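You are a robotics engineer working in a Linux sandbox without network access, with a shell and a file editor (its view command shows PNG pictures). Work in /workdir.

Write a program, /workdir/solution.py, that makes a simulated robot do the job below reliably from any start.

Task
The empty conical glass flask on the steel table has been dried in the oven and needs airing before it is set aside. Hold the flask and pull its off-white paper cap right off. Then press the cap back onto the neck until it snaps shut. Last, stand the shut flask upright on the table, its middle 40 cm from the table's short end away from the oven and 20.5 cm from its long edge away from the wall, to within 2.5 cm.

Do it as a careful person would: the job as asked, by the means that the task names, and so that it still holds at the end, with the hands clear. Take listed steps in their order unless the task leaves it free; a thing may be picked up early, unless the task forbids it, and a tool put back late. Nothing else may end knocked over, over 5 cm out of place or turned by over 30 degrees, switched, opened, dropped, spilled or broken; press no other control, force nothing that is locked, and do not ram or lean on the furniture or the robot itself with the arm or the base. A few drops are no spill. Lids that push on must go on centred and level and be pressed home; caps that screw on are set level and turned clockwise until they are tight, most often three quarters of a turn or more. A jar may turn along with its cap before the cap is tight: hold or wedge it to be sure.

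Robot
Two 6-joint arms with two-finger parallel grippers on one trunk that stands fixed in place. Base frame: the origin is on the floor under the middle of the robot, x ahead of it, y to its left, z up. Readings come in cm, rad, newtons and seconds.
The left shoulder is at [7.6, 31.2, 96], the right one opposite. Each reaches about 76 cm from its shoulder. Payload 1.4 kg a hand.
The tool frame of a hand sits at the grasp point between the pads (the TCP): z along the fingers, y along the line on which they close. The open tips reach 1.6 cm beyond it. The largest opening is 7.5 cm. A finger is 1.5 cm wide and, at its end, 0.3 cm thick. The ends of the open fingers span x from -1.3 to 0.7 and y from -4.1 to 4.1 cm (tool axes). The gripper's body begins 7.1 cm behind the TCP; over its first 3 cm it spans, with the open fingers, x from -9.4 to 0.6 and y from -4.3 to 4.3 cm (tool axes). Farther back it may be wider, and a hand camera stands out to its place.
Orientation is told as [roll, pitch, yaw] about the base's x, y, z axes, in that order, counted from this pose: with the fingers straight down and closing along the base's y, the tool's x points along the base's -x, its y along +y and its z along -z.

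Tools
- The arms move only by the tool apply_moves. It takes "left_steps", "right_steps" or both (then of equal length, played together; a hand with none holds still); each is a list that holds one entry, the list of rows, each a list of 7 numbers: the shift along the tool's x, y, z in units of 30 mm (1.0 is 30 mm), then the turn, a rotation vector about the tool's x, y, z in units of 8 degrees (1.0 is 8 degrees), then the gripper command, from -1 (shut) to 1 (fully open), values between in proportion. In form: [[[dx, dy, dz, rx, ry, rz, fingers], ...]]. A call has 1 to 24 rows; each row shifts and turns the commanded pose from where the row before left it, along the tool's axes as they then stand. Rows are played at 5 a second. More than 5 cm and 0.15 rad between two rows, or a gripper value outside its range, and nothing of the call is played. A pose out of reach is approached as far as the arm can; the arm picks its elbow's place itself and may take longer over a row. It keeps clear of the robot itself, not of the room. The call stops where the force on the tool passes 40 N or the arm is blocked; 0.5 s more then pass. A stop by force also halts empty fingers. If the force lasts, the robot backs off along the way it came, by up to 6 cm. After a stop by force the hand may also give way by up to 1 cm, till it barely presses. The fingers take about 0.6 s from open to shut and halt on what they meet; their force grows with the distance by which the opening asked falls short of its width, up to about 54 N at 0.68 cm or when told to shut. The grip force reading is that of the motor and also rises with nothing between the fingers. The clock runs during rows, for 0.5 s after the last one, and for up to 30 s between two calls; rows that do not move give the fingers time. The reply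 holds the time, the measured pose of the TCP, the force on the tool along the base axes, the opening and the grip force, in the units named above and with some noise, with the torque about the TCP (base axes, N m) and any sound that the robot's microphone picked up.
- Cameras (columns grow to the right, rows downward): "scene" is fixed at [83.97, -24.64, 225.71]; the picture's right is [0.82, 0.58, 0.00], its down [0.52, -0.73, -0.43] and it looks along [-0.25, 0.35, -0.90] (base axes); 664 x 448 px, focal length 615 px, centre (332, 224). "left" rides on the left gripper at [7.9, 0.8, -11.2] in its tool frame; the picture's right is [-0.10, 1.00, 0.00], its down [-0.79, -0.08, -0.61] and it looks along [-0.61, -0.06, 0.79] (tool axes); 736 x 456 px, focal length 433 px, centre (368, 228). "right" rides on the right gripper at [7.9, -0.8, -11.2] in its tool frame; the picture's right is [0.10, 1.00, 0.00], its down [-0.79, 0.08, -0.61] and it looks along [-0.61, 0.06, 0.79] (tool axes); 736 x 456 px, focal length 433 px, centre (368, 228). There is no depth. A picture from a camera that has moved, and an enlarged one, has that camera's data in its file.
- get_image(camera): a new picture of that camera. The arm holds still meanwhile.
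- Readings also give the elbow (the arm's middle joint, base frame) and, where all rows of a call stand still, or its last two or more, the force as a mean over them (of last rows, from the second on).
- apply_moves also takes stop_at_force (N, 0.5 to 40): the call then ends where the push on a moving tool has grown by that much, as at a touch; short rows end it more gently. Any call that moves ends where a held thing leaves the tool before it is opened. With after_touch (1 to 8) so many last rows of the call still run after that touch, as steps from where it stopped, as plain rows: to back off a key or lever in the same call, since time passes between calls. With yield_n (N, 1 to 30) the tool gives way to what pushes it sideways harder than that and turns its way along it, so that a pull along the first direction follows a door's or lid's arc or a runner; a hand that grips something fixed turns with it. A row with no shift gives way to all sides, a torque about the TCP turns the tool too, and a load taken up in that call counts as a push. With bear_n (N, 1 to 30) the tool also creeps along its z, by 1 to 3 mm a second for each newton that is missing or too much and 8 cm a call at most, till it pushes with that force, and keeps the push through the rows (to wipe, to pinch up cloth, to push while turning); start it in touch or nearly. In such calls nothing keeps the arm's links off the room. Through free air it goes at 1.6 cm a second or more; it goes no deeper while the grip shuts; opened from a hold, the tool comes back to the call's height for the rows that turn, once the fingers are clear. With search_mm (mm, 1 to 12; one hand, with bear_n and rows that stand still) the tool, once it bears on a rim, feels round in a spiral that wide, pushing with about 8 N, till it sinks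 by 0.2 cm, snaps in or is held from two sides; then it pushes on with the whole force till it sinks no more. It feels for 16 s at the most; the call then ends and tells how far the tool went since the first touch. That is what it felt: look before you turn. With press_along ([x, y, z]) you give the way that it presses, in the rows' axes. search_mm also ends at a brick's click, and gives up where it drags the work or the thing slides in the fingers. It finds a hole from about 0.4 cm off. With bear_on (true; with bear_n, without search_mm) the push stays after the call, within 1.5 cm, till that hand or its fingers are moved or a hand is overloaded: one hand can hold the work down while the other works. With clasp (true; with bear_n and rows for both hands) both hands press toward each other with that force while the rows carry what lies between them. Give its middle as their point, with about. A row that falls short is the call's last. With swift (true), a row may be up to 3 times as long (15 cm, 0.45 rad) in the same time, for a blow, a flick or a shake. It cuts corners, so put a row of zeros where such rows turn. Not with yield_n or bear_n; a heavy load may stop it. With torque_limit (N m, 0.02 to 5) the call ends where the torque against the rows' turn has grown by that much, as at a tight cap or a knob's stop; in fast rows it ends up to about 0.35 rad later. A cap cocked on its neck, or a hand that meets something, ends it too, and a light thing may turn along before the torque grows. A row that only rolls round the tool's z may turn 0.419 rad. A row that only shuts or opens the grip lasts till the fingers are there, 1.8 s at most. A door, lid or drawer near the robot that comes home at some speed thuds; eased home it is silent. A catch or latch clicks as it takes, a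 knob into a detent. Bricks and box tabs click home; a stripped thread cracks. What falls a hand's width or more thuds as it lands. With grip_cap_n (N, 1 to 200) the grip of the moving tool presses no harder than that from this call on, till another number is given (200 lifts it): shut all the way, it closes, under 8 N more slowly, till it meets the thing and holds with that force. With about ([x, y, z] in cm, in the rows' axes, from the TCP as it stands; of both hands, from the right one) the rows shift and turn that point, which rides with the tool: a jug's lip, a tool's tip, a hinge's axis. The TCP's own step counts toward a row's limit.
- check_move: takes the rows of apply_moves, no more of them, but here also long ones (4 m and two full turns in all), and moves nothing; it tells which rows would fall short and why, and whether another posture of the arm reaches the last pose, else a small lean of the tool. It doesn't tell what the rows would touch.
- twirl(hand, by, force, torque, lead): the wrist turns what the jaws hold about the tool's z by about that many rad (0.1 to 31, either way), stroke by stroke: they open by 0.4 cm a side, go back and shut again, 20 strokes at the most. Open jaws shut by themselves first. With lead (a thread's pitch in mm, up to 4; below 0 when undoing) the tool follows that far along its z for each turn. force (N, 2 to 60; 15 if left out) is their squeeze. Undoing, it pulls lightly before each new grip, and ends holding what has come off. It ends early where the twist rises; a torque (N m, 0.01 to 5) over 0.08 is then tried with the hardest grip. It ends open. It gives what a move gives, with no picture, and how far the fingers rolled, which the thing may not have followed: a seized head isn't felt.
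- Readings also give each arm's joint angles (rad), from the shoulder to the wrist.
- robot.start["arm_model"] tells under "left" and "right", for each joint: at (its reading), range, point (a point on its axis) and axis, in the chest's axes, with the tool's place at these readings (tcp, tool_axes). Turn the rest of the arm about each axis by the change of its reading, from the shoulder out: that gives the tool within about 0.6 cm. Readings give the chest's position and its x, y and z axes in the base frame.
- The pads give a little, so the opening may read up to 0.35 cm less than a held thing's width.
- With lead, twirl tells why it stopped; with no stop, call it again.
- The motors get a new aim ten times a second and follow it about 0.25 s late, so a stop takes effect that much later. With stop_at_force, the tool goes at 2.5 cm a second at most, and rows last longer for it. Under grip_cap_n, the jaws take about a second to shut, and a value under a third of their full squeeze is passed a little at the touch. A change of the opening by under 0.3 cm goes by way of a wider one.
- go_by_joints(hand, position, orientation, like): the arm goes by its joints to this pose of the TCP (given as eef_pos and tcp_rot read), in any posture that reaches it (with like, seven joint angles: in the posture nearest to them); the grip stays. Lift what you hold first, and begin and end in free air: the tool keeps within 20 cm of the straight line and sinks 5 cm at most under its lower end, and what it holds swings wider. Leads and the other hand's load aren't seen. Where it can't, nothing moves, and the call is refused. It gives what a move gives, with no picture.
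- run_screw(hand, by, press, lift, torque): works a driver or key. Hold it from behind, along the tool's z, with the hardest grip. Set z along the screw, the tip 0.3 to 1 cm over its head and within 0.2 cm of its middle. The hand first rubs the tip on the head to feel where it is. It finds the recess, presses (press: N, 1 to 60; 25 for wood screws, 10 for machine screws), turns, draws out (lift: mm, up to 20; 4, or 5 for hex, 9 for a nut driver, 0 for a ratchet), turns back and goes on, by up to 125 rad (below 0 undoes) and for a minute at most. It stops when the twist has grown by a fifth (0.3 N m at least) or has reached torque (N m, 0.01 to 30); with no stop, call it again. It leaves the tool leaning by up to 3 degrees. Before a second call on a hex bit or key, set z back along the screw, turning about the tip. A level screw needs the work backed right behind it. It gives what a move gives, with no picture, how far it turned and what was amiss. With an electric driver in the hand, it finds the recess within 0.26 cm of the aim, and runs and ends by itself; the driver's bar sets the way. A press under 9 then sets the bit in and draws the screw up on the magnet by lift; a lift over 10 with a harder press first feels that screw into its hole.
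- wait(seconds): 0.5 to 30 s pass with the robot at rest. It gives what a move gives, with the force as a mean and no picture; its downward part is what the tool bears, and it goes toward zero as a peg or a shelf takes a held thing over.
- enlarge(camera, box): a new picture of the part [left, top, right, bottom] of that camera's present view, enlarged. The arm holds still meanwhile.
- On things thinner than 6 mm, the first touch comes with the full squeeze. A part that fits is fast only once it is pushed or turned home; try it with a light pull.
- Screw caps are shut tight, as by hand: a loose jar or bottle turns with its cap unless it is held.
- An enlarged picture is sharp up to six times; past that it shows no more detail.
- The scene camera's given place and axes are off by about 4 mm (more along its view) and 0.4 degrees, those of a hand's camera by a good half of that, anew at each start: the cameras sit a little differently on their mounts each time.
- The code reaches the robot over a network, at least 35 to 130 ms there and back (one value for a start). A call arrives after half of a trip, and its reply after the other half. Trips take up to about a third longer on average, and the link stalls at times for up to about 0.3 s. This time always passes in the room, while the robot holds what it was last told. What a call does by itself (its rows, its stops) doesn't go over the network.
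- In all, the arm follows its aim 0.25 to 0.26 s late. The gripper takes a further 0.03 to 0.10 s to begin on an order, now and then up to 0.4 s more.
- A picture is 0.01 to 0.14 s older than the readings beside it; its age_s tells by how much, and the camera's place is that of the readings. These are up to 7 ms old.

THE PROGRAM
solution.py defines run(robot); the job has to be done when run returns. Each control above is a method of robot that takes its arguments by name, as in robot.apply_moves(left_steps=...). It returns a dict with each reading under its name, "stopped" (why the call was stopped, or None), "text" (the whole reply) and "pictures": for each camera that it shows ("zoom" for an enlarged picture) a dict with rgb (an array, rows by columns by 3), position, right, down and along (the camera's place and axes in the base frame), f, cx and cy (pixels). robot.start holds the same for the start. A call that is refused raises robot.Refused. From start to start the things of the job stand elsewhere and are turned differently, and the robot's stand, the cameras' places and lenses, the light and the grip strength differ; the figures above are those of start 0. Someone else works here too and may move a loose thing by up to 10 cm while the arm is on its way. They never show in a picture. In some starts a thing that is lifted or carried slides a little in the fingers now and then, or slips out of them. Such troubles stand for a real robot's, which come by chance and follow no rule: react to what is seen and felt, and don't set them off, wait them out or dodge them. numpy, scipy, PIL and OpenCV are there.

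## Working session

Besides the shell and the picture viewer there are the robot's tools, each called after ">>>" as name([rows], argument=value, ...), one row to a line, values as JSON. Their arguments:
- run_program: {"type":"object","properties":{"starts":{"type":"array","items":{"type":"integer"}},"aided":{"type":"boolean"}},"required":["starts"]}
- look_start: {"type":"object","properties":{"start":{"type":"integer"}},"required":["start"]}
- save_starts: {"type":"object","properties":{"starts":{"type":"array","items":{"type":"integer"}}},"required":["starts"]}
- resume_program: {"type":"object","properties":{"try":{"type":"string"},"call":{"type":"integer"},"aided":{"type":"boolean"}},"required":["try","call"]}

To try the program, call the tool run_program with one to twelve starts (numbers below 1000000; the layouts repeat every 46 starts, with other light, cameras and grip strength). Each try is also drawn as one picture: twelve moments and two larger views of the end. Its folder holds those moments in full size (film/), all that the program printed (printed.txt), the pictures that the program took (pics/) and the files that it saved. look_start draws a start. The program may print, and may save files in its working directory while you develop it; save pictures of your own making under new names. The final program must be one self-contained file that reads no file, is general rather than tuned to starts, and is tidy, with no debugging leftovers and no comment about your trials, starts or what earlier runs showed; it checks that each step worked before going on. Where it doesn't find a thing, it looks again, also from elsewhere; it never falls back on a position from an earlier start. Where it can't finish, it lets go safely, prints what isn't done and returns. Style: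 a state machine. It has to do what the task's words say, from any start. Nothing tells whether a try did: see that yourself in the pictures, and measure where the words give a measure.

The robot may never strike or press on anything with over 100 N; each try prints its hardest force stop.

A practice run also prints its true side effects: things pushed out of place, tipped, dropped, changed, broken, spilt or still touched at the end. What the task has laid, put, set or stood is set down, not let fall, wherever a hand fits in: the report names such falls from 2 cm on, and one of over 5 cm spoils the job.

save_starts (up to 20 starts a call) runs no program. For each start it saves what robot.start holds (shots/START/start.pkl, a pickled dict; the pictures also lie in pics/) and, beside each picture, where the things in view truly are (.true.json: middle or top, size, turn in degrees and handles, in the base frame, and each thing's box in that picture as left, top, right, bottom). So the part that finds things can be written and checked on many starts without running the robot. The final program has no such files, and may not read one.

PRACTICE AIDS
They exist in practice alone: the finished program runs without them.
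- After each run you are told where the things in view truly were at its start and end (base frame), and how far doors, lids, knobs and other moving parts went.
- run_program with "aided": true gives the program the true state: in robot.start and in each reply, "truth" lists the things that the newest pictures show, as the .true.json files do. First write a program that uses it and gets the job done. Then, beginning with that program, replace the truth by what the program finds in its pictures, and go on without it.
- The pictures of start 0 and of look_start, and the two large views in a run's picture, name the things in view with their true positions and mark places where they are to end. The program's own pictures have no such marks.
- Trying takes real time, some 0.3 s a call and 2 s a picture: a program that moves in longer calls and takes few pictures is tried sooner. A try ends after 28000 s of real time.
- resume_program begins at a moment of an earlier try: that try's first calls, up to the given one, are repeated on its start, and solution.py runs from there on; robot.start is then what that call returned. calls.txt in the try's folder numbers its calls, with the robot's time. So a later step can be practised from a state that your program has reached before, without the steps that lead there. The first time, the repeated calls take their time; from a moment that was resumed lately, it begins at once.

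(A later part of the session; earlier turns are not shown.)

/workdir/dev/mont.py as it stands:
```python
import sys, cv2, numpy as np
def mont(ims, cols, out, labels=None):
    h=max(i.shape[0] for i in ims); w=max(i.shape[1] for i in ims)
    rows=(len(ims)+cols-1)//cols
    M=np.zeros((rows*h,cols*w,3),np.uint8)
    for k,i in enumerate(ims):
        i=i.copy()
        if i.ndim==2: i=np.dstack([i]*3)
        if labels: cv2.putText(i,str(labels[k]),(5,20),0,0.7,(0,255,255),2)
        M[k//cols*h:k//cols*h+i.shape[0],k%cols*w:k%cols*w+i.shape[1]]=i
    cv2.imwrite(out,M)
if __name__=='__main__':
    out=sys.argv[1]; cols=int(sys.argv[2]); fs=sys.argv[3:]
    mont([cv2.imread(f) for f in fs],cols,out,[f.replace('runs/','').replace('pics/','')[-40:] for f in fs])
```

View /workdir/dev/m1.png

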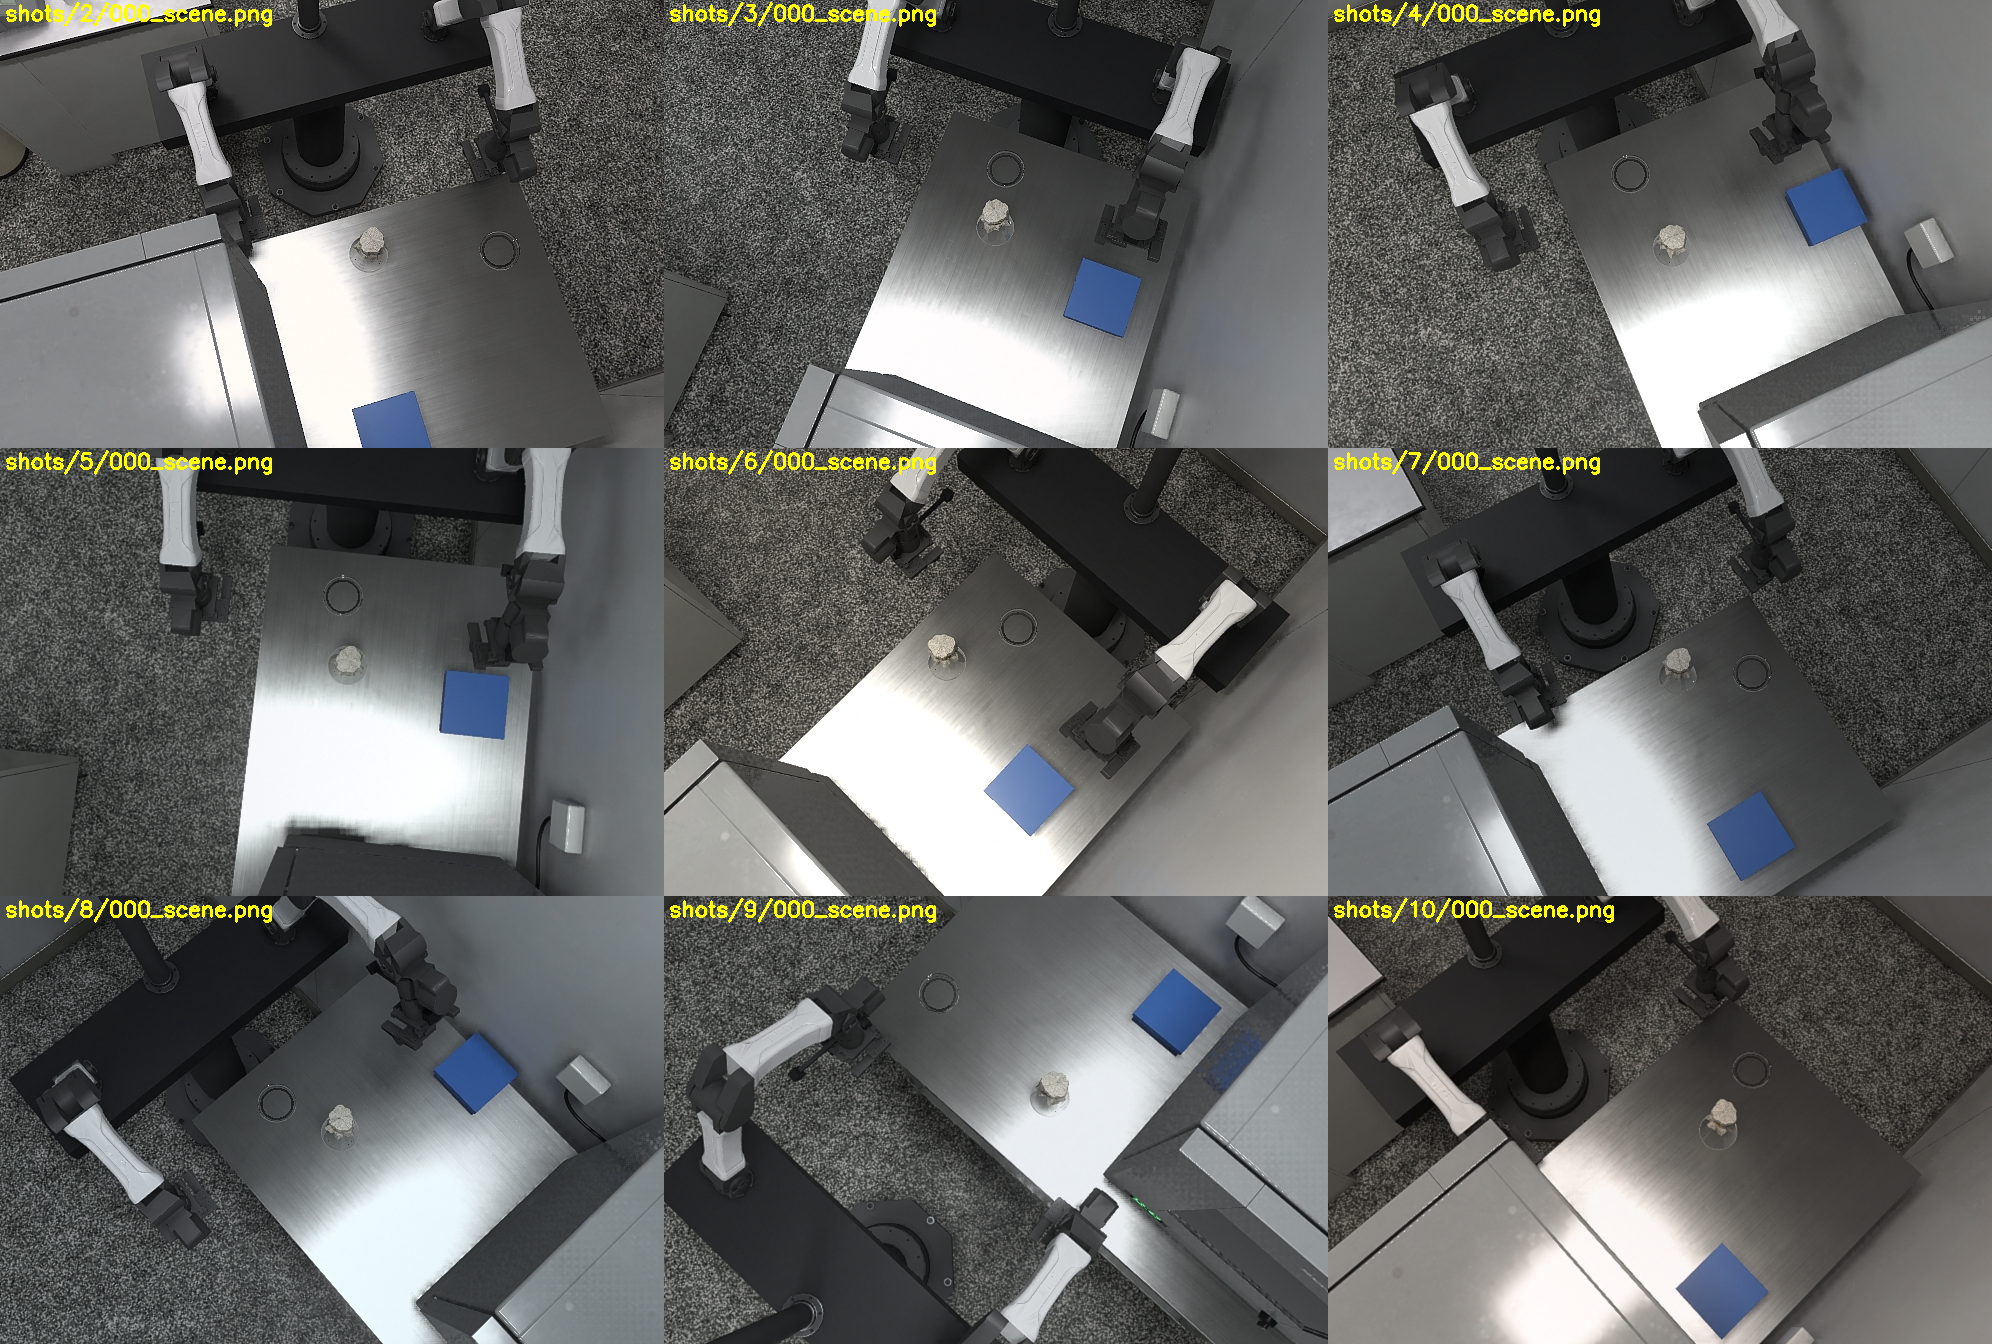

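View /workdir/dev/m2.png

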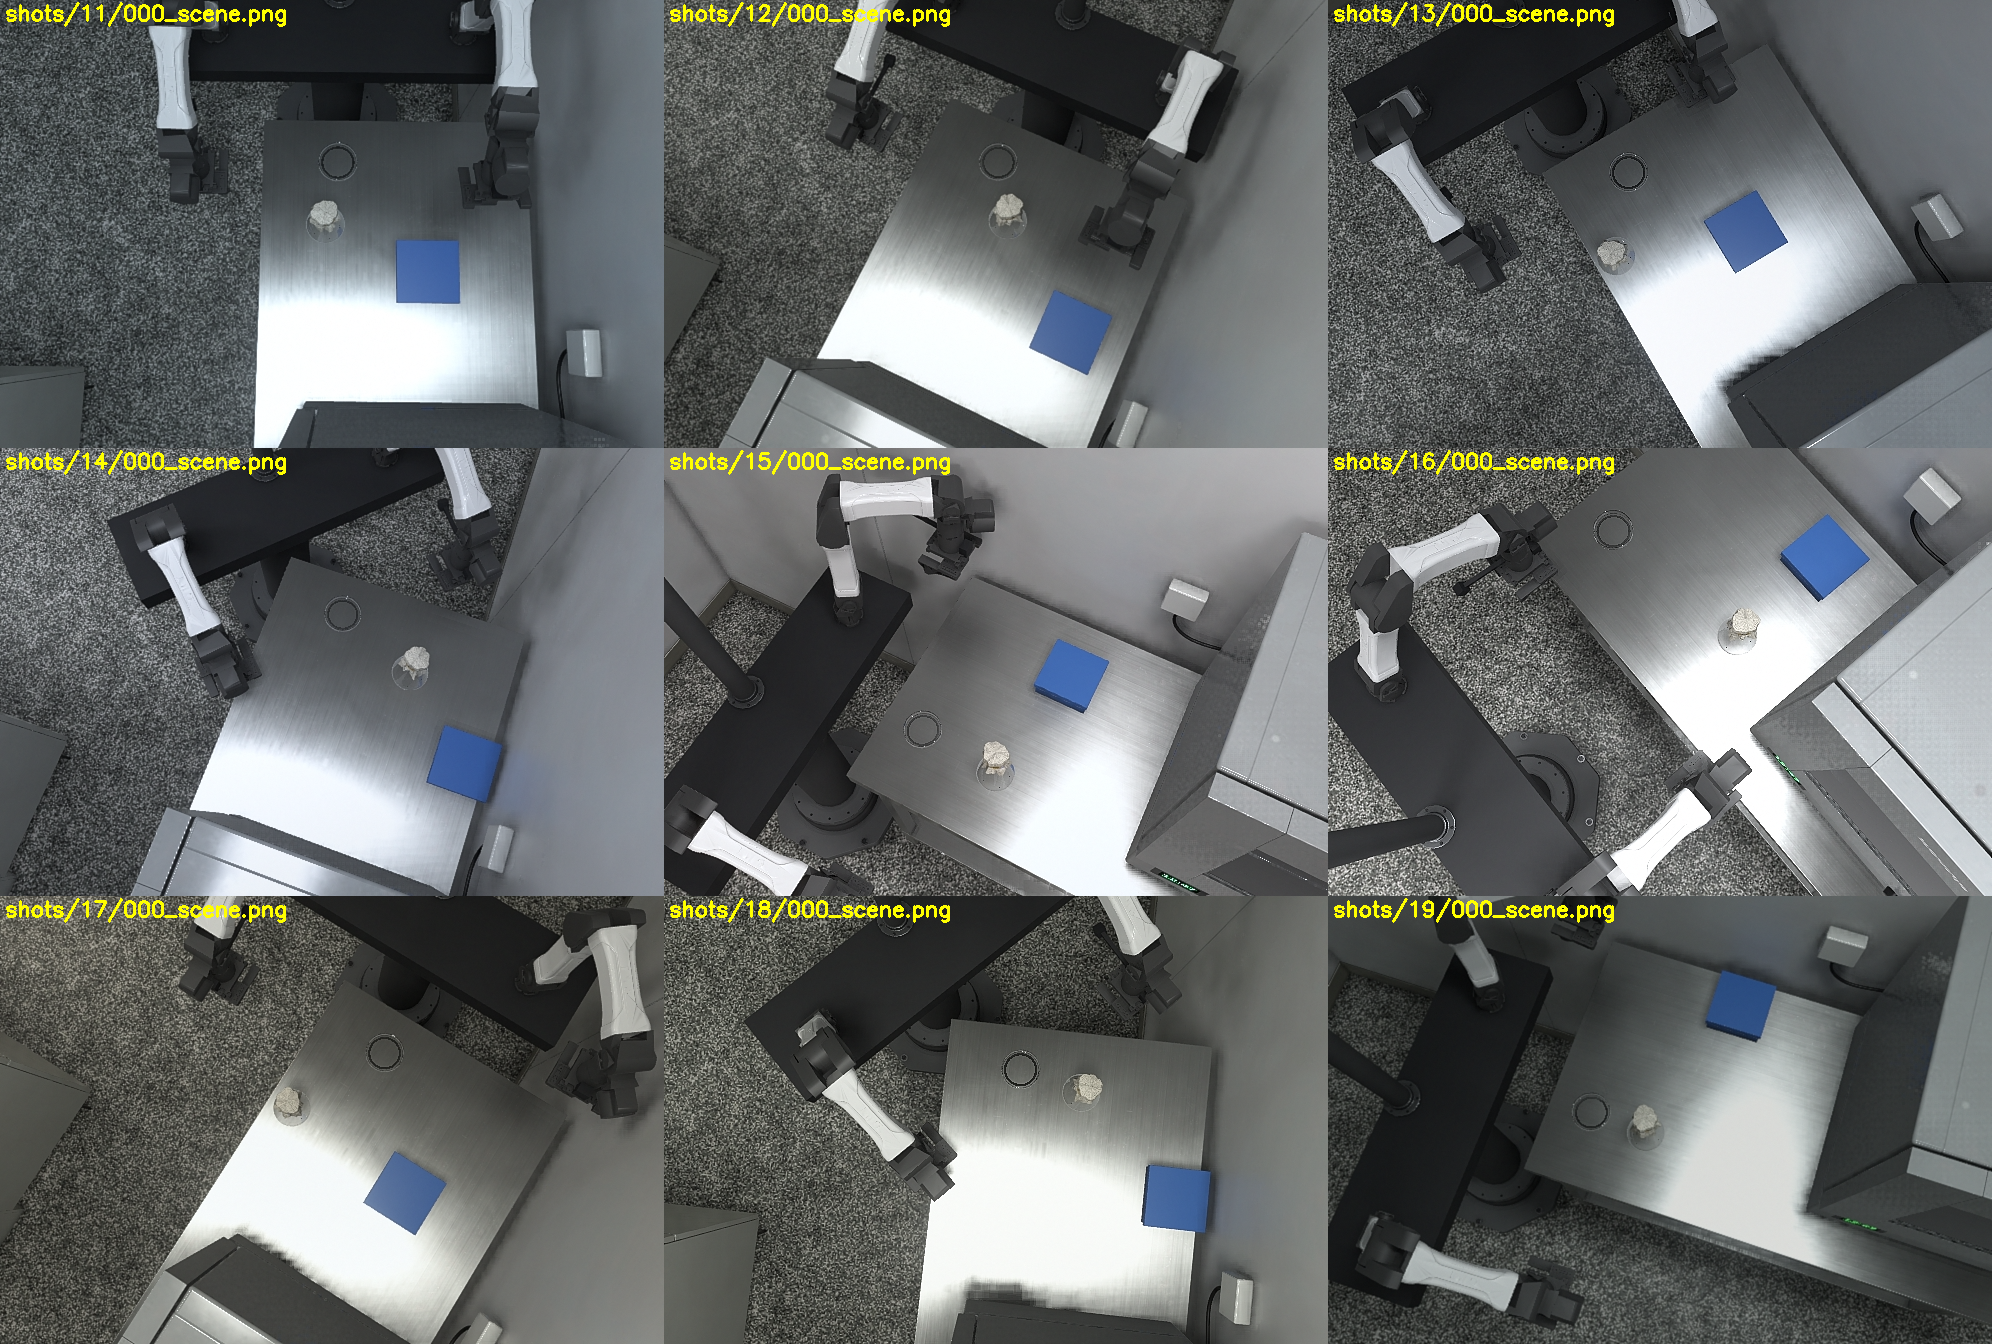

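>>> save_starts(starts=[20,21,22,23,24,25,26,27,28,29,30,31,32,33,34,35,36,37,38,39])

```text
shots/20: start.pkl, pics/000_scene.true.json, pics/000_right.true.json, pics/000_left.true.json
shots/21: start.pkl, pics/000_scene.true.json, pics/000_right.true.json, pics/000_left.true.json
shots/22: start.pkl, pics/000_scene.true.json, pics/000_right.true.json, pics/000_left.true.json
shots/23: start.pkl, pics/000_scene.true.json, pics/000_right.true.json, pics/000_left.true.json
shots/24: start.pkl, pics/000_scene.true.json, pics/000_right.true.json, pics/000_left.true.json
shots/25: start.pkl, pics/000_scene.true.json, pics/000_right.true.json, pics/000_left.true.json
shots/26: start.pkl, pics/000_scene.true.json, pics/000_right.true.json, pics/000_left.true.json
shots/27: start.pkl, pics/000_scene.true.json, pics/000_right.true.json, pics/000_left.true.json
shots/28: start.pkl, pics/000_scene.true.json, pics/000_right.true.json, pics/000_left.true.json
shots/29: start.pkl, pics/000_scene.true.json, pics/000_right.true.json, pics/000_left.true.json
shots/30: start.pkl, pics/000_scene.true.json, pics/000_right.true.json, pics/000_left.true.json
shots/31: start.pkl, pics/000_scene.true.json, pics/000_right.true.json, pics/000_left.true.json
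shots/32: start.pkl, pics/000_scene.true.json, pics/000_right.true.json, pics/000_left.true.json
shots/33: start.pkl, pics/000_scene.true.json, pics/000_right.true.json, pics/000_left.true.json
shots/34: start.pkl, pics/000_scene.true.json, pics/000_right.true.json, pics/000_left.true.json
shots/35: start.pkl, pics/000_scene.true.json, pics/000_right.true.json, pics/000_left.true.json
shots/36: start.pkl, pics/000_scene.true.json, pics/000_right.true.json, pics/000_left.true.json
shots/37: start.pkl, pics/000_scene.true.json, pics/000_right.true.json, pics/000_left.true.json
shots/38: start.pkl, pics/000_scene.true.json, pics/000_right.true.json, pics/000_left.true.json
shots/39: start.pkl, pics/000_scene.true.json, pics/000_right.true.json, pics/000_left.true.json
```

>>> save_starts(starts=[40,41,42,43,44,45,46,47,48,49,50,51,52,53,54,55,56,57,58,59])

```text
shots/40: start.pkl, pics/000_scene.true.json, pics/000_right.true.json, pics/000_left.true.json
shots/41: start.pkl, pics/000_scene.true.json, pics/000_right.true.json, pics/000_left.true.json
shots/42: start.pkl, pics/000_scene.true.json, pics/000_right.true.json, pics/000_left.true.json
shots/43: start.pkl, pics/000_scene.true.json, pics/000_right.true.json, pics/000_left.true.json
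shots/44: start.pkl, pics/000_scene.true.json, pics/000_right.true.json, pics/000_left.true.json
shots/45: start.pkl, pics/000_scene.true.json, pics/000_right.true.json, pics/000_left.true.json
shots/46: start.pkl, pics/000_scene.true.json, pics/000_right.true.json, pics/000_left.true.json
shots/47: start.pkl, pics/000_scene.true.json, pics/000_right.true.json, pics/000_left.true.json
shots/48: start.pkl, pics/000_scene.true.json, pics/000_right.true.json, pics/000_left.true.json
shots/49: start.pkl, pics/000_scene.true.json, pics/000_right.true.json, pics/000_left.true.json
shots/50: start.pkl, pics/000_scene.true.json, pics/000_right.true.json, pics/000_left.true.json
shots/51: start.pkl, pics/000_scene.true.json, pics/000_right.true.json, pics/000_left.true.json
shots/52: start.pkl, pics/000_scene.true.json, pics/000_right.true.json, pics/000_left.true.json
shots/53: start.pkl, pics/000_scene.true.json, pics/000_right.true.json, pics/000_left.true.json
shots/54: start.pkl, pics/000_scene.true.json, pics/000_right.true.json, pics/000_left.true.json
shots/55: start.pkl, pics/000_scene.true.json, pics/000_right.true.json, pics/000_left.true.json
shots/56: start.pkl, pics/000_scene.true.json, pics/000_right.true.json, pics/000_left.true.json
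shots/57: start.pkl, pics/000_scene.true.json, pics/000_right.true.json, pics/000_left.true.json
shots/58: start.pkl, pics/000_scene.true.json, pics/000_right.true.json, pics/000_left.true.json
shots/59: start.pkl, pics/000_scene.true.json, pics/000_right.true.json, pics/000_left.true.json
```

```bash
cd /workdir; cat > dev/lay.py <<'E'
import json,pickle,numpy as np
for s in range(50):
    T={}
    for c in ('scene','left','right'):
        for t in json.load(open(f'shots/{s}/pics/000_{c}.true.json'))['things']: T[t['name']]=t
    d=pickle.load(open(f'shots/{s}/start.pkl','rb'))
    tb=T['prep table top']; a=np.radians(tb['yaw']); u=np.array([np.cos(a),np.sin(a)]); v=np.array([-u[1],u[0]])
    o=np.array(tb['top'][:2])-60*u-29.9*v
    f=np.array(T['conical flask']['centre'][:2])
    g=o+40*u+20.5*v
    b=T.get('sample box lid')
    print(s,tb['yaw'],'corner',o.round(1),tb['top'][2],'fl',f,'uv',np.round([(f-o)@u,(f-o)@v],1),'goal',g.round(1),'L',np.round(d['left_eef_pos']).astype(int),'R',np.round(d['right_eef_pos']).astype(int),T['conical flask']['size'][2], np.round([(b['centre'][:2]-o)@u,(b['centre'][:2]-o)@v]) if b else '')
E
python3 dev/lay.py
```

```text
0 0.0 corner [30.  -7.5] 90.0 fl [54.8 10.3] uv [24.8 17.8] goal [70. 13.] L [ 24  46 103] R [ 40 -30  88] 14.2 
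1 0.0 corner [30.  -7.5] 90.0 fl [56.5 20.1] uv [26.5 27.6] goal [70. 13.] L [ 24  46 103] R [ 40 -30  88] 14.2 
2 -90.0 corner [47.5 35. ] 90.0 fl [57.9 -3.4] uv [38.4 10.4] goal [68. -5.] L [40 30 89] R [ 40 -30  88] 14.2 
3 0.0 corner [ 30.  -17.5] 90.0 fl [54.2  2.7] uv [24.2 20.2] goal [70.  3.] L [ 50  30 104] R [ 40 -30  88] 14.2 [31. 48.]
4 0.0 corner [ 30.  -17.5] 90.0 fl [59.6  1.8] uv [29.6 19.3] goal [70.  3.] L [ 50  30 104] R [ 39 -30  88] 14.2 [35. 54.]
5 0.0 corner [ 30.  -17.5] 90.0 fl [55.1  2.5] uv [25.1 20. ] goal [70.  3.] L [ 50  30 104] R [ 40 -30  88] 14.2 [31. 48.]
6 0.0 corner [ 30.  -17.5] 90.0 fl [57.  -5.7] uv [27.  11.8] goal [70.  3.] L [ 50  30 104] R [ 40 -30  88] 14.2 [35. 44.]
7 -90.0 corner [47.5 25. ] 90.0 fl [57.2 -0.3] uv [25.3  9.7] goal [ 68. -15.] L [40 30 88] R [ 40 -30  88] 14.2 
8 0.0 corner [ 30.  -17.5] 90.0 fl [54.7  6.1] uv [24.7 23.6] goal [70.  3.] L [ 50  30 104] R [ 40 -30  88] 14.2 [35. 55.]
9 -90.0 corner [47.5 35. ] 90.0 fl [63.6 -8.3] uv [43.3 16.1] goal [68. -5.] L [40 30 89] R [ 40 -30  88] 14.2 
10 -90.0 corner [47.5 35. ] 90.0 fl [70.4  8.6] uv [26.4 22.9] goal [68. -5.] L [40 30 89] R [ 40 -30  89] 14.2 
11 0.0 corner [ 30.  -17.5] 90.0 fl [54.5 -2.6] uv [24.5 14.9] goal [70.  3.] L [ 50  30 104] R [ 40 -30  88] 14.2 [35. 37.]
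12 0.0 corner [ 30.  -17.5] 90.0 fl [51.9  7.8] uv [21.9 25.3] goal [70.  3.] L [ 50  30 104] R [ 40 -30  89] 14.2 [39. 48.]
13 0.0 corner [ 35.  -12.5] 90.0 fl [60.  -6.9] uv [25.   5.6] goal [75.  8.] L [31 30 89] R [ 40 -30  88] 14.2 [35. 33.]
14 -45.0 corner [22.9 -5.3] 90.0 fl [62.4  7.8] uv [18.6 37.2] goal [ 65.7 -19.1] L [40 30 89] R [ 40 -30  89] 14.2 
15 0.0 corner [30.  -7.5] 90.0 fl [59.7  8.3] uv [29.7 15.8] goal [70. 13.] L [ 24  47 103] R [ 40 -30  88] 14.2 [35. 44.]
16 -90.0 corner [47.5 35. ] 90.0 fl [ 69.9 -10.6] uv [45.6 22.4] goal [68. -5.] L [40 30 89] R [ 39 -30  88] 14.2 
17 0.0 corner [30.  -7.5] 90.0 fl [62.1 -1.1] uv [32.1  6.4] goal [70. 13.] L [ 24  46 103] R [ 40 -30  88] 14.2 
18 -45.0 corner [22.9 -5.3] 90.0 fl [55.2  7.2] uv [14.  31.7] goal [ 65.7 -19.1] L [40 30 89] R [ 40 -30  89] 14.2 
19 0.0 corner [30.  -7.5] 90.0 fl [53.5  9.1] uv [23.5 16.6] goal [70. 13.] L [ 24  46 103] R [ 40 -30  88] 14.2 [35. 52.]
20 0.0 corner [30.  -7.5] 90.0 fl [60.4 -2.9] uv [30.4  4.6] goal [70. 13.] L [ 24  46 103] R [ 40 -30  89] 14.2 [35. 43.]
21 0.0 corner [ 30.  -17.5] 90.0 fl [63.1 -2.9] uv [33.1 14.6] goal [70.  3.] L [ 50  30 104] R [ 40 -30  88] 14.2 [48. 48.]
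22 0.0 corner [ 30.  -12.5] 90.0 fl [61.2 20.3] uv [31.2 32.8] goal [70.  8.] L [ 50  30 104] R [ 40 -30  88] 14.2 [40. 48.]
23 -90.0 corner [52.5 40. ] 90.0 fl [61.1 -1. ] uv [41.   8.6] goal [73.  0.] L [40 30 89] R [ 40 -30  88] 14.2 
24 -90.0 corner [47.5 25. ] 90.0 fl [ 62.4 -23.6] uv [48.6 14.9] goal [ 68. -15.] L [40 30 89] R [ 40 -30  88] 14.2 
25 -90.0 corner [47.5 25. ] 90.0 fl [62.7  2. ] uv [23.  15.2] goal [ 68. -15.] L [40 30 89] R [ 40 -30  88] 14.2 
26 0.0 corner [30.  -7.5] 90.0 fl [69.5  5. ] uv [39.5 12.5] goal [70. 13.] L [ 24  46 103] R [ 40 -30  88] 14.2 
27 0.0 corner [30.  -7.5] 90.0 fl [53.4 -2.5] uv [23.4  5. ] goal [70. 13.] L [ 24  46 103] R [ 40 -30  88] 14.2 
28 -90.0 corner [47.5 35. ] 90.0 fl [57.8  4.1] uv [30.9 10.3] goal [68. -5.] L [40 30 89] R [ 40 -30  89] 14.2 
29 -90.0 corner [52.5 40. ] 90.0 fl [75.6 -4.5] uv [44.5 23.1] goal [73.  0.] L [40 30 89] R [ 40 -30  88] 14.2 
30 0.0 corner [ 30.  -17.5] 90.0 fl [60.4  4.9] uv [30.4 22.4] goal [70.  3.] L [ 50  30 104] R [ 40 -30  88] 14.2 [31. 48.]
31 0.0 corner [ 30.  -17.5] 90.0 fl [62.7  8.8] uv [32.7 26.3] goal [70.  3.] L [ 50  30 104] R [ 40 -30  88] 14.2 [45. 48.]
32 -90.0 corner [52.5 40. ] 90.0 fl [67.2 -5.2] uv [45.2 14.7] goal [73.  0.] L [40 30 89] R [ 40 -30  88] 14.2 
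33 0.0 corner [ 30.  -12.5] 90.0 fl [67.7 12. ] uv [37.7 24.5] goal [70.  8.] L [ 50  30 104] R [ 40 -30  88] 14.2 [41. 48.]
34 0.0 corner [ 30.  -12.5] 90.0 fl [59.5  5.5] uv [29.5 18. ] goal [70.  8.] L [ 50  30 104] R [ 40 -30  88] 14.2 [35. 38.]
35 0.0 corner [30.  -7.5] 90.0 fl [43.5 20.5] uv [13.5 28. ] goal [70. 13.] L [ 24  46 103] R [ 40 -30  88] 14.2 [35. 54.]
36 -90.0 corner [47.5 25. ] 90.0 fl [59.1  1.9] uv [23.1 11.6] goal [ 68. -15.] L [40 30 89] R [ 40 -30  88] 14.2 
37 0.0 corner [ 30.  -17.5] 90.0 fl [53.7  1.6] uv [23.7 19.1] goal [70.  3.] L [ 50  30 104] R [ 40 -30  89] 14.2 [35. 42.]
38 -90.0 corner [52.5 40. ] 90.0 fl [ 69.  -15.5] uv [55.5 16.5] goal [73.  0.] L [40 30 89] R [ 40 -30  88] 14.2 
39 0.0 corner [ 30.  -12.5] 90.0 fl [63.1  1.9] uv [33.1 14.4] goal [70.  8.] L [ 50  30 104] R [ 40 -30  89] 14.2 [47. 48.]
40 -90.0 corner [47.5 35. ] 90.0 fl [56.4 -0.1] uv [35.1  8.9] goal [68. -5.] L [40 30 89] R [ 40 -30  88] 14.2 
41 -90.0 corner [52.5 40. ] 90.0 fl [65.3  0.1] uv [39.9 12.8] goal [73.  0.] L [40 30 89] R [ 40 -30  88] 14.2 
42 0.0 corner [ 30.  -12.5] 90.0 fl [64.8 17.4] uv [34.8 29.9] goal [70.  8.] L [ 50  30 104] R [ 40 -30  88] 14.2 [42. 48.]
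43 0.0 corner [ 30.  -12.5] 90.0 fl [60.9  4.9] uv [30.9 17.4] goal [70.  8.] L [ 50  30 104] R [ 40 -30  88] 14.2 [35. 38.]
44 0.0 corner [ 30.  -17.5] 90.0 fl [66.   7.9] uv [36.  25.4] goal [70.  3.] L [ 50  30 104] R [ 40 -30  88] 14.2 [44. 48.]
45 -45.0 corner [22.9 -5.3] 90.0 fl [58.8 -6. ] uv [25.8 24.9] goal [ 65.7 -19.1] L [40 30 89] R [ 40 -30  89] 14.2 
46 0.0 corner [30.  -7.5] 90.0 fl [54.8 10.3] uv [24.8 17.8] goal [70. 13.] L [ 24  46 103] R [ 40 -30  88] 14.2 
47 0.0 corner [30.  -7.5] 90.0 fl [56.5 20.1] uv [26.5 27.6] goal [70. 13.] L [ 24  46 103] R [ 40 -30  88] 14.2 
48 -90.0 corner [47.5 35. ] 90.0 fl [57.9 -3.4] uv [38.4 10.4] goal [68. -5.] L [40 30 88] R [ 40 -30  88] 14.2 
49 0.0 corner [ 30.  -17.5] 90.0 fl [54.2  2.7] uv [24.2 20.2] goal [70.  3.] L [ 50  30 104] R [ 40 -30  89] 14.2 [31. 48.]
```

```bash
cd /workdir; cat > dev/lib0.py <<'E'
import numpy as np, cv2, pickle
from scipy.spatial.transform import Rotation as Rot
R0=np.diag([-1.,1.,-1.])
def rot_of(rpy): return Rot.from_euler('xyz',rpy).as_matrix()@R0
def rpy_of(R): return Rot.from_matrix(R@R0.T).as_euler('xyz')
def aim(heading,pitch):
    c,s=np.cos(heading),np.sin(heading)
    z=np.array([c*np.cos(pitch),s*np.cos(pitch),-np.sin(pitch)]); y=np.array([-s,c,0.])
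    return np.column_stack([np.cross(y,z),y,z])
class X:
    def __init__(s,robot):
        s.r=robot; s.last=robot.start
        s.cmd={h:s.pose(h) for h in('left','right')}; s.g={h:1. for h in s.cmd}
        s.log=[]
    def pose(s,h): return np.array(s.last[h+'_eef_pos']),rot_of(s.last[h+'_tcp_rot'])
    def rows(s,h,p,R,n,g):
        p0,Ra=s.cmd[h]; rv=Rot.from_matrix(Ra.T@R).as_rotvec()/n; out=[]; Rc=Ra
        for i in range(n):
            out.append([*map(float,Rc.T@(p-p0)/n/3),*map(float,np.degrees(rv)/8),float(g)]); Rc=Rc@Rot.from_rotvec(rv).as_matrix()
        return out
    def go(s,T,step=3.,g={},n=None,tag='',**kw):
        N=n or max(1,max(int(np.ceil(max(np.linalg.norm(p-s.cmd[h][0])/step,Rot.from_matrix(s.cmd[h][1].T@R).magnitude()/0.13))) for h,(p,R) in T.items()))
        s.g.update(g)
        rows={h:s.rows(h,np.array(p,float),R,N,s.g[h]) for h,(p,R) in T.items()}
        for i in range(0,N,24):
            s.last=s.r.apply_moves(**{h+'_steps':[v[i:i+24]] for h,v in rows.items()},**kw)
            if s.last['stopped']: break
        for h in T: s.cmd[h]=(np.array(T[h][0],float),T[h][1])
        s.show(tag,T)
        if s.last['stopped']:
            for h in T: s.cmd[h]=s.pose(h)
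        return s.last
    def show(s,tag,hs=('left','right')):
        L=s.last
        for h in hs:
            p,R=s.pose(h)
            print(f"{tag:10s} t={L['t']} {h[0]} p={p} err={np.round(p-s.cmd[h][0],2)} rerr={np.round(np.degrees(Rot.from_matrix(R@s.cmd[h][1].T).as_rotvec()),1)} F={L[h+'_force']} T={L[h+'_wrist_torque']} op={L[h+'_opening']} ff={L[h+'_finger_force']}",L['stopped'] or '',[(k,L[k]) for k in L if 'sound' in k or 'heard' in k] or '')
    def truth(s,name,rep=None):
        for t in (rep or s.last).get('truth',[]) if isinstance((rep or s.last).get('truth'),list) else (rep or s.last)['truth']['things']:
            if t['name']==name: return t
E
cat > dev/e1.py <<'E'
def run(robot):
    x=X(robot); print(robot.start['truth'])
    f=np.array(x.truth('conical flask')['centre'])
    c=robot.start['pictures']['scene']; d=f-c['position']; u=c['cx']+c['f']*(d@c['right'])/(d@c['along']); v=c['cy']+c['f']*(d@c['down'])/(d@c['along'])
    z=robot.enlarge(camera='scene',box=[int(u-55),int(v-37),int(u+55),int(v+37)]); print(z['text']); print({k:(v if k!='rgb' else v.shape) for k,v in z['pictures']['zoom'].items()})
    x.go({h:(np.array([*x.cmd[h][0][:2],108]),x.cmd[h][1]) for h in x.cmd},tag='up')
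    print(x.last['text'], x.last.keys(), x.last['pictures'].keys())
    x.go({h:x.cmd[h] for h in x.cmd},tag='zero')
    x.go({h:x.cmd[h] for h in x.cmd},tag='zero')
    T={}
    for h,sg in(('left',1),('right',-1)):
        R=aim(-sg*np.radians(50),np.radians(25)); T[h]=(np.array([f[0],f[1],103])-R[:,2]*13,R)
    x.go(T,tag='pre'); print(x.last['text'])
    for c in('scene','left','right'): r=robot.get_image(camera=c)
    print(r['text'])
    for h in T:
        x.go({h:(np.array([f[0],f[1],100])-T[h][1][:,2]*8,T[h][1])},tag='near')
    for c in('scene','left','right'): r=robot.get_image(camera=c)
    z=robot.enlarge(camera='scene',box=[int(u-150),int(v-130),int(u+150),int(v+70)])
    for h,sg in(('left',1),('right',-1)):
        R=aim(-sg*np.radians(70),np.radians(15)); T[h]=(np.array([f[0],f[1],101])-R[:,2]*8,R)
    x.go(T,tag='opp'); print(x.last['text'])
    for c in('scene','left','right'): r=robot.get_image(camera=c)
E
cat dev/lib0.py dev/e1.py > solution.py
```

```text
(no output)
```

>>> run_program(starts=[2], aided=true)

```text
start 2: the program ran to its end; ended at 11 s after 18 calls; force stops 0; side effects: none; picture: runs/005_start2/film.png
truly, at the start (base frame, cm): conical flask middle [57.9, -3.4, 97.1], turned -107.0 degrees; prep table top top [77.4, -25.0, 90.0], turned -90.0 degrees; petri dish middle [65.0, 25.0, 90.7], turned 90.0 degrees; paper cover middle [57.9, -3.4, 102.7], turned -107.0 degrees
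truly, at the end (base frame, cm): conical flask middle [57.9, -3.4, 97.1], turned -107.0 degrees; prep table top top [77.4, -25.0, 90.0], turned -90.0 degrees; paper cover middle [57.9, -3.4, 102.7], turned -107.0 degrees; petri dish middle [65.0, 25.0, 90.7], turned 90.0 degrees; sample box lid middle [95.0, -9.7, 94.1], turned 90.0 degrees; sample box middle [95.0, -9.7, 92.3], turned 90.0 degrees
truly, parts that move: lab oven door turns from 0 (shut) to 110 (open) degrees: 0 at the start, 0 to 0 on the way, 0 at the end
  6.11 102.12] err=[ 0.11  0.48 -6.37] rerr=[-0.4 -1.   0.8] F=[0.8, 0.2, 3.2] T=[0.09, 0.07, 0.08] op=7.52 ff=0.0  
pre        t=6.2 r p=[ 50.35 -12.63 102.28] err=[ 0.02 -0.2  -6.21] rerr=[ 0.2 -0.7 -0.5] F=[2.7, 0.6, 3.5] T=[-0.11, 0.08, -0.03] op=7.46 ff=0.1  
t: 6.2
left_eef_pos: [50.44, 6.11, 102.12]
left_tcp_rot: [0.021, -1.15, -0.878]
left_force: [0.8, 0.2, 3.2]
left_wrist_torque: [0.09, 0.07, 0.08]
left_opening: 7.52
left_finger_force: 0.0
left_joint angles: [0.37, 0.19, 0.0, 1.847, 0.002, 1.131, -0.222]
left_elbow: [12.63, 27.56, 121.96]
right_eef_pos: [50.35, -12.63, 102.28]
right_tcp_rot: [-0.016, -1.145, 0.878]
right_force: [2.7, 0.6, 3.5]
right_wrist_torque: [-0.11, 0.08, -0.03]
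right_opening: 7.46
right_finger_force: 0.1
right_joint angles: [0.202, 0.126, 0.0, 1.899, 0.066, 0.981, -0.316]
right_elbow: [11.19, -28.97, 122.29]
left joints allow a turn about the tool's z of: [1.745, -2.269]
right joints allow a turn about the tool's z of: [2.443, -1.745]
chest position: [0.01, -0.01, 96.0]
chest axes: [[1.0, 0.0, 0.0], [0.0, 1.0, 0.0], [0.0, 0.0, 1.0]]
taken
near       t=7.7 l p=[52.8   2.33 96.43] err=[-0.44  0.18 -6.95] rerr=[ 0.3 -0.  -0.2] F=[-3.4, 2.1, 0.2] T=[0.09, 0.06, -0.06] op=7.52 ff=0.1  
near       t=8.9 r p=[52.74 -9.11 96.4 ] err=[-0.5  -0.16 -6.98] rerr=[-0.1  0.2  0.2] F=[-2.9, -1.1, 0.7] T=[-0.04, 0.09, 0.09] op=7.46 ff=0.0  
opp        t=10.6 l p=[54.66  3.49 97.14] err=[-0.6  -0.37 -5.93] rerr=[-0.7  0.3  0.1] F=[-7.3, 0.4, 3.0] T=[0.32, 0.26, 0.29] op=7.52 ff=0.0  
opp        t=10.6 r p=[ 54.99 -10.59  96.42] err=[-0.27  0.07 -6.65] rerr=[ 0.1 -0.1 -0.1] F=[-8.5, 0.6, 0.5] T=[-0.02, 0.03, -0.1] op=7.46 ff=0.0  
t: 10.6
left_eef_pos: [54.66, 3.49, 97.14]
left_tcp_rot: [-0.035, -1.318, -1.187]
left_force: [-7.3, 0.4, 3.0]
left_wrist_torque: [0.32, 0.26, 0.29]
left_opening: 7.52
left_finger_force: 0.0
left_joint angles: [0.278, 0.534, 0.0, 1.693, -0.241, 0.668, -0.325]
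left_elbow: [20.83, 25.51, 118.77]
right_eef_pos: [54.99, -10.59, 96.42]
right_tcp_rot: [-0.005, -1.311, 1.224]
right_force: [-8.5, 0.6, 0.5]
right_wrist_torque: [-0.02, 0.03, -0.1]
right_opening: 7.46
right_finger_force: 0.0
right_joint angles: [0.122, 0.504, 0.0, 1.733, -0.141, 0.538, -0.464]
right_elbow: [20.69, -28.24, 119.15]
left joints allow a turn about the tool's z of: [1.571, -2.443]
right joints allow a turn about the tool's z of: [2.618, -1.571]
chest position: [0.0, -0.01, 96.0]
chest axes: [[1.0, 0.0, 0.0001], [0.0, 1.0, 0.0], [-0.0001, 0.0, 1.0]]
```

```bash
cd /workdir; head -c 3800 runs/005_start2/printed.txt | cut -c1-600; cat runs/005_start2/calls.txt | cut -c1-200; ls runs/005_start2 runs/005_start2/pics
```

```text
[{'name': 'conical flask', 'centre': [57.9, -3.4, 97.1], 'size': [8.5, 8.5, 14.2], 'yaw': -107.0, 'tilt': 0, 'foot_top_z': [90.0, 104.2]}, {'name': 'prep table top', 'top': [77.4, -25.0, 90.0], 'size': [119.0, 57.6], 'yaw': -90.0}, {'name': 'petri dish', 'centre': [65.0, 25.0, 90.7], 'size': [8.8, 8.8, 1.4], 'yaw': 90.0, 'tilt': 0, 'foot_top_z': [90.0, 91.4]}, {'name': 'paper cover', 'centre': [57.9, -3.4, 102.7], 'size': [4.7, 4.7, 5.0], 'yaw': -107.0, 'tilt': 0, 'foot_top_z': [100.2, 105.2]}]
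6.04 times; it has an f, cx and cy of its own
{'position': array([ 82.38, -18.54, 225.23]), 'right': array([0.2705, 0.9627, 0.    ]), 'down': array([ 0.9326, -0.2621, -0.248 ]), 'along': array([-0.2387,  0.0671, -0.9688]), 'f': 3715.0, 'cx': 108.7, 'cy': 85.2, 'age_s': 0.11, 'rgb': (448, 664, 3)}
up         t=1.7 l p=[ 39.68  29.9  101.01] err=[-0.1  -0.06 -6.99] rerr=[-0.  -0.1 -0.1] F=[-5.5, 0.1, -4.1] T=[-0.01, -0.03, 0.0] op=7.52 ff=0.1  
up         t=1.7 r p=[ 39.57 -30.07 100.93] err=[-0.11 -0.01 -7.07] rerr=[ 0.  -0.2  0. ] F=[-9.0, 0.1, -5.0] T=[0.02, -0.05, 0.0] op=7.46 ff=0.0  
t: 1.7
left_eef_pos: [39.68, 29.9, 101.01]
left_tcp_rot: [0.005, -0.005, -0.012]
left_force: [-5.5, 0.1, -4.1]
left_wrist_torque: [-0.01, -0.03, 0.0]
left_opening: 7.52
left_finger_force: 0.1
left_joint angles: [0.007, 0.44, 0.0, 1.164, 1.532, 1.576, -0.007]
left_elbow: [19.23, 29.9, 119.8]
left hand out of reach, approached as far as the arm can: row 5 (row 5: joint 4 at its end (1 is at the shoulder); short by 1.5 cm and 0.0 rad)
right_eef_pos: [39.57, -30.07, 100.93]
right_tcp_rot: [0.005, -0.004, 0.002]
right_force: [-9.0, 0.1, -5.0]
right_wrist_torque: [0.02, -0.05, 0.0]
right_opening: 7.46
right_finger_force: 0.0
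right_joint angles: [-0.003, 0.436, 0.0, 1.173, 1.529, 1.566, -0.005]
right_elbow: [19.11, -30.07, 119.79]
right hand out of reach, approached as far as the arm can: row 5 (row 5: joint 4 at its end (1 is at the shoulder); short by 1.4 cm and 0.0 rad)
left joints allow a turn about the tool's z of: [2.094, -2.094]
right joints allow a turn about the tool's z of: [2.094, -2.094]
chest position: [0.01, -0.01, 96.0]
chest axes: [[1.0, 0.0, 0.0], [0.0, 1.0, 0.0], [0.0, 0.0, 1.0]] dict_keys(['stopped', 'text', 't', 'left_eef_pos', 'left_tcp_rot', 'left_force', 'left_wrist_torque', 'left_opening', 'left_finger_force', 'left_joint angles', 'left_elbow', 'left hand out of reach, approached as far as the arm can', 'right_eef_pos', 'right_tcp_rot', 'right_force', 'right_wrist_torque', 'right_opening', 'right_finger_force', 'right_joint angles', 'right_elbow', 'right hand out of reach, approached as far as the arm can', "left joints allow a turn about the tool's z of", "right joints allow a turn about the tool's 
zero       t=2.5 l p=[ 39.68  29.9  101.01] err=[-0.1  -0.06 -6.99] rerr=[-0.  -0.1 -0.1] F=[-3.0, 0.1, -2.3] T=[0.03, -0.05, -0.02] op=7.52 ff=0.0  
zero       t=2.5 r p=[ 39.58 -30.13 100.94] err=[-0.1  -0.07 -7.06] rerr=[ 0.  -0.3 -0.1] F=[-3.3, 0.1, -2.0] T=[-0.04, -0.01, -0.05] op=7.46 ff=0.1  
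zero       t=3.4 l p=[ 39.68  29.9  101.02] err=[-0.1  -0.06 -6.98] rerr=[-0.  -0.1 -0.1] F=[-3.9, -0.9, -1.6] T=[0.01, 0.01, -0.01] op=7.52 ff=0.0  
zero       t=3.4 r p=[ 39.58 -30.13 100.94] err=[-0.1  -0.07 -7.06] rerr=[ 0.  -0.3 -0.1] F=[-1.6, -0.2, -2.2] T=[-0.01, -0.03, -0.02] op=7.46 ff=0.1  
pre        t=6.2 l p=[ 50.44   6.11 102.12] err=[ 0.11  0.48 -6.37] rerr=[-0.4 -1.   0.8] F=[0.8, 0.2, 3.2] T=[0.09, 0.07, 0.08] op=7.52 ff=0.0  
pre        t=6.2 r p=[ 50.35 -12.63 102.28] err=[ 0.02 -0.2  -6.21] rerr=[ 0.2 -0.7 -0.5] F=[2.7, 0.6, 3.5] T=[-0.11, 0.08, -0.03] op=7.46 ff=0.1  
t: 6.2
left_eef_pos: [50.44, 6.11, 102.12]
left_tcp_rot: [0.021, -1.15, -0.878]
left_forc
1 0.1 s enlarge
2 1.7 s apply_moves
3 2.5 s apply_moves
4 3.4 s apply_moves
5 6.2 s apply_moves
6 6.3 s get_image
7 6.4 s get_image
8 6.5 s get_image
9 7.7 s apply_moves
10 8.9 s apply_moves
11 9.0 s get_image
12 9.2 s get_image
13 9.2 s get_image
14 9.4 s enlarge
15 10.6 s apply_moves
16 10.7 s get_image
17 10.8 s get_image
18 10.9 s get_image
runs/005_start2:
calls.txt
film
film.png
pics
printed.txt
solution.py

runs/005_start2/pics:
000_left.json
000_left.png
000_right.json
000_right.png
000_scene.json
000_scene.png
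001_zoom.json
001_zoom.png
007_scene.json
007_scene.png
008_left.json
008_left.png
009_right.json
009_right.png
012_scene.json
012_scene.png
013_left.json
013_left.png
014_right.json
014_right.png
015_zoom.json
015_zoom.png
017_scene.json
017_scene.png
018_left.json
018_left.png
019_right.json
019_right.png
```

View /workdir/runs/005_start2/film.png

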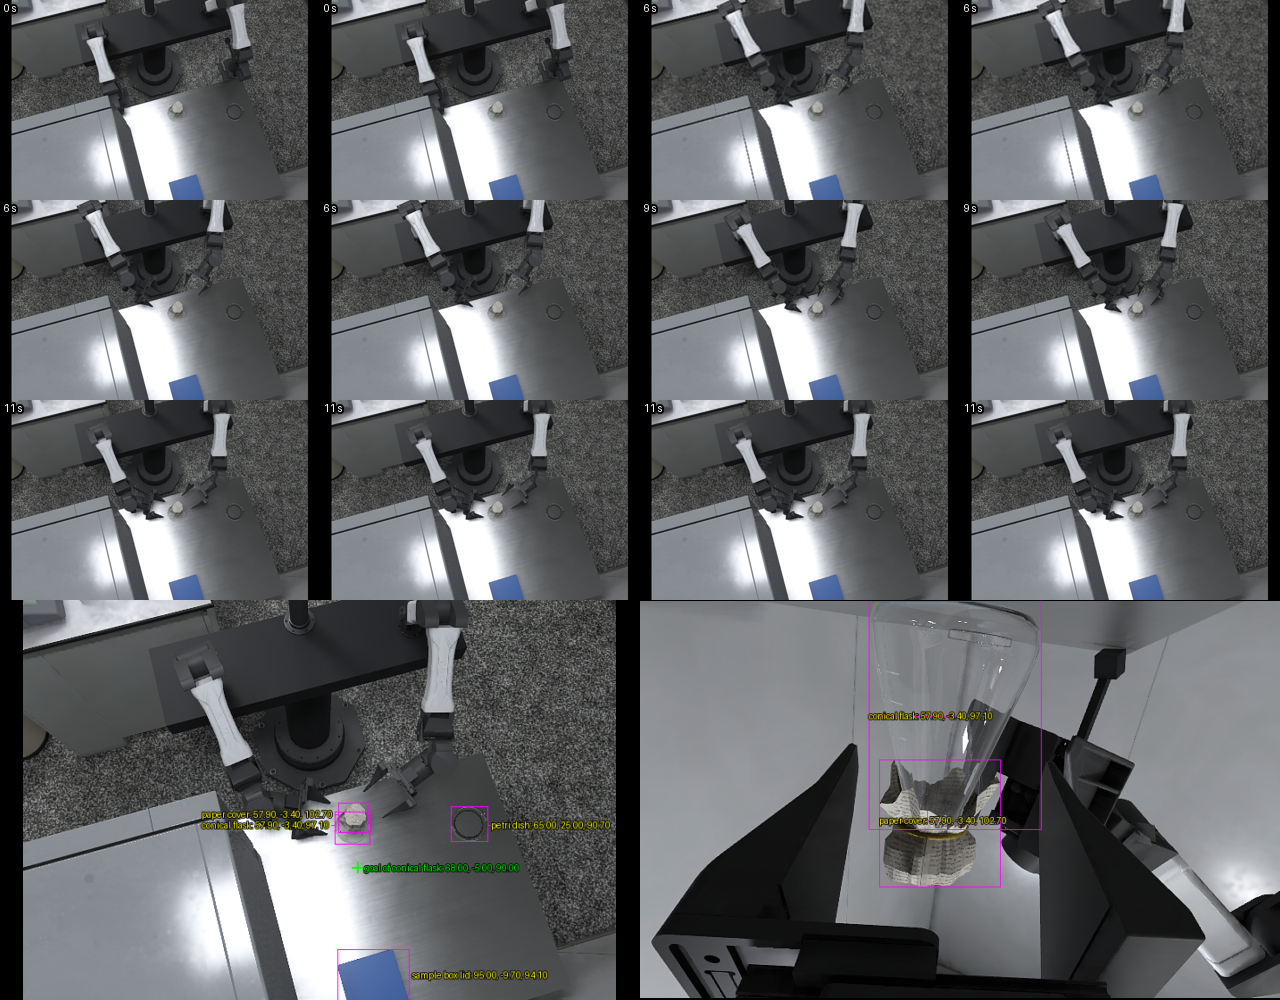

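```bash
cd /workdir; python3 - <<'E'
import cv2,sys
sys.path.insert(0,'dev')
from mont import mont
P='runs/005_start2/pics/'
n=['001_zoom','015_zoom','008_left','009_right','013_left','019_right']
ims=[cv2.imread(P+k+'.png') for k in n]
ims=[i if 'zoom' in k else i[::-1,::-1].copy() for i,k in zip(ims,n)]
mont(ims,2,'dev/m1.png',n)
E
```

```text
(no output)
```

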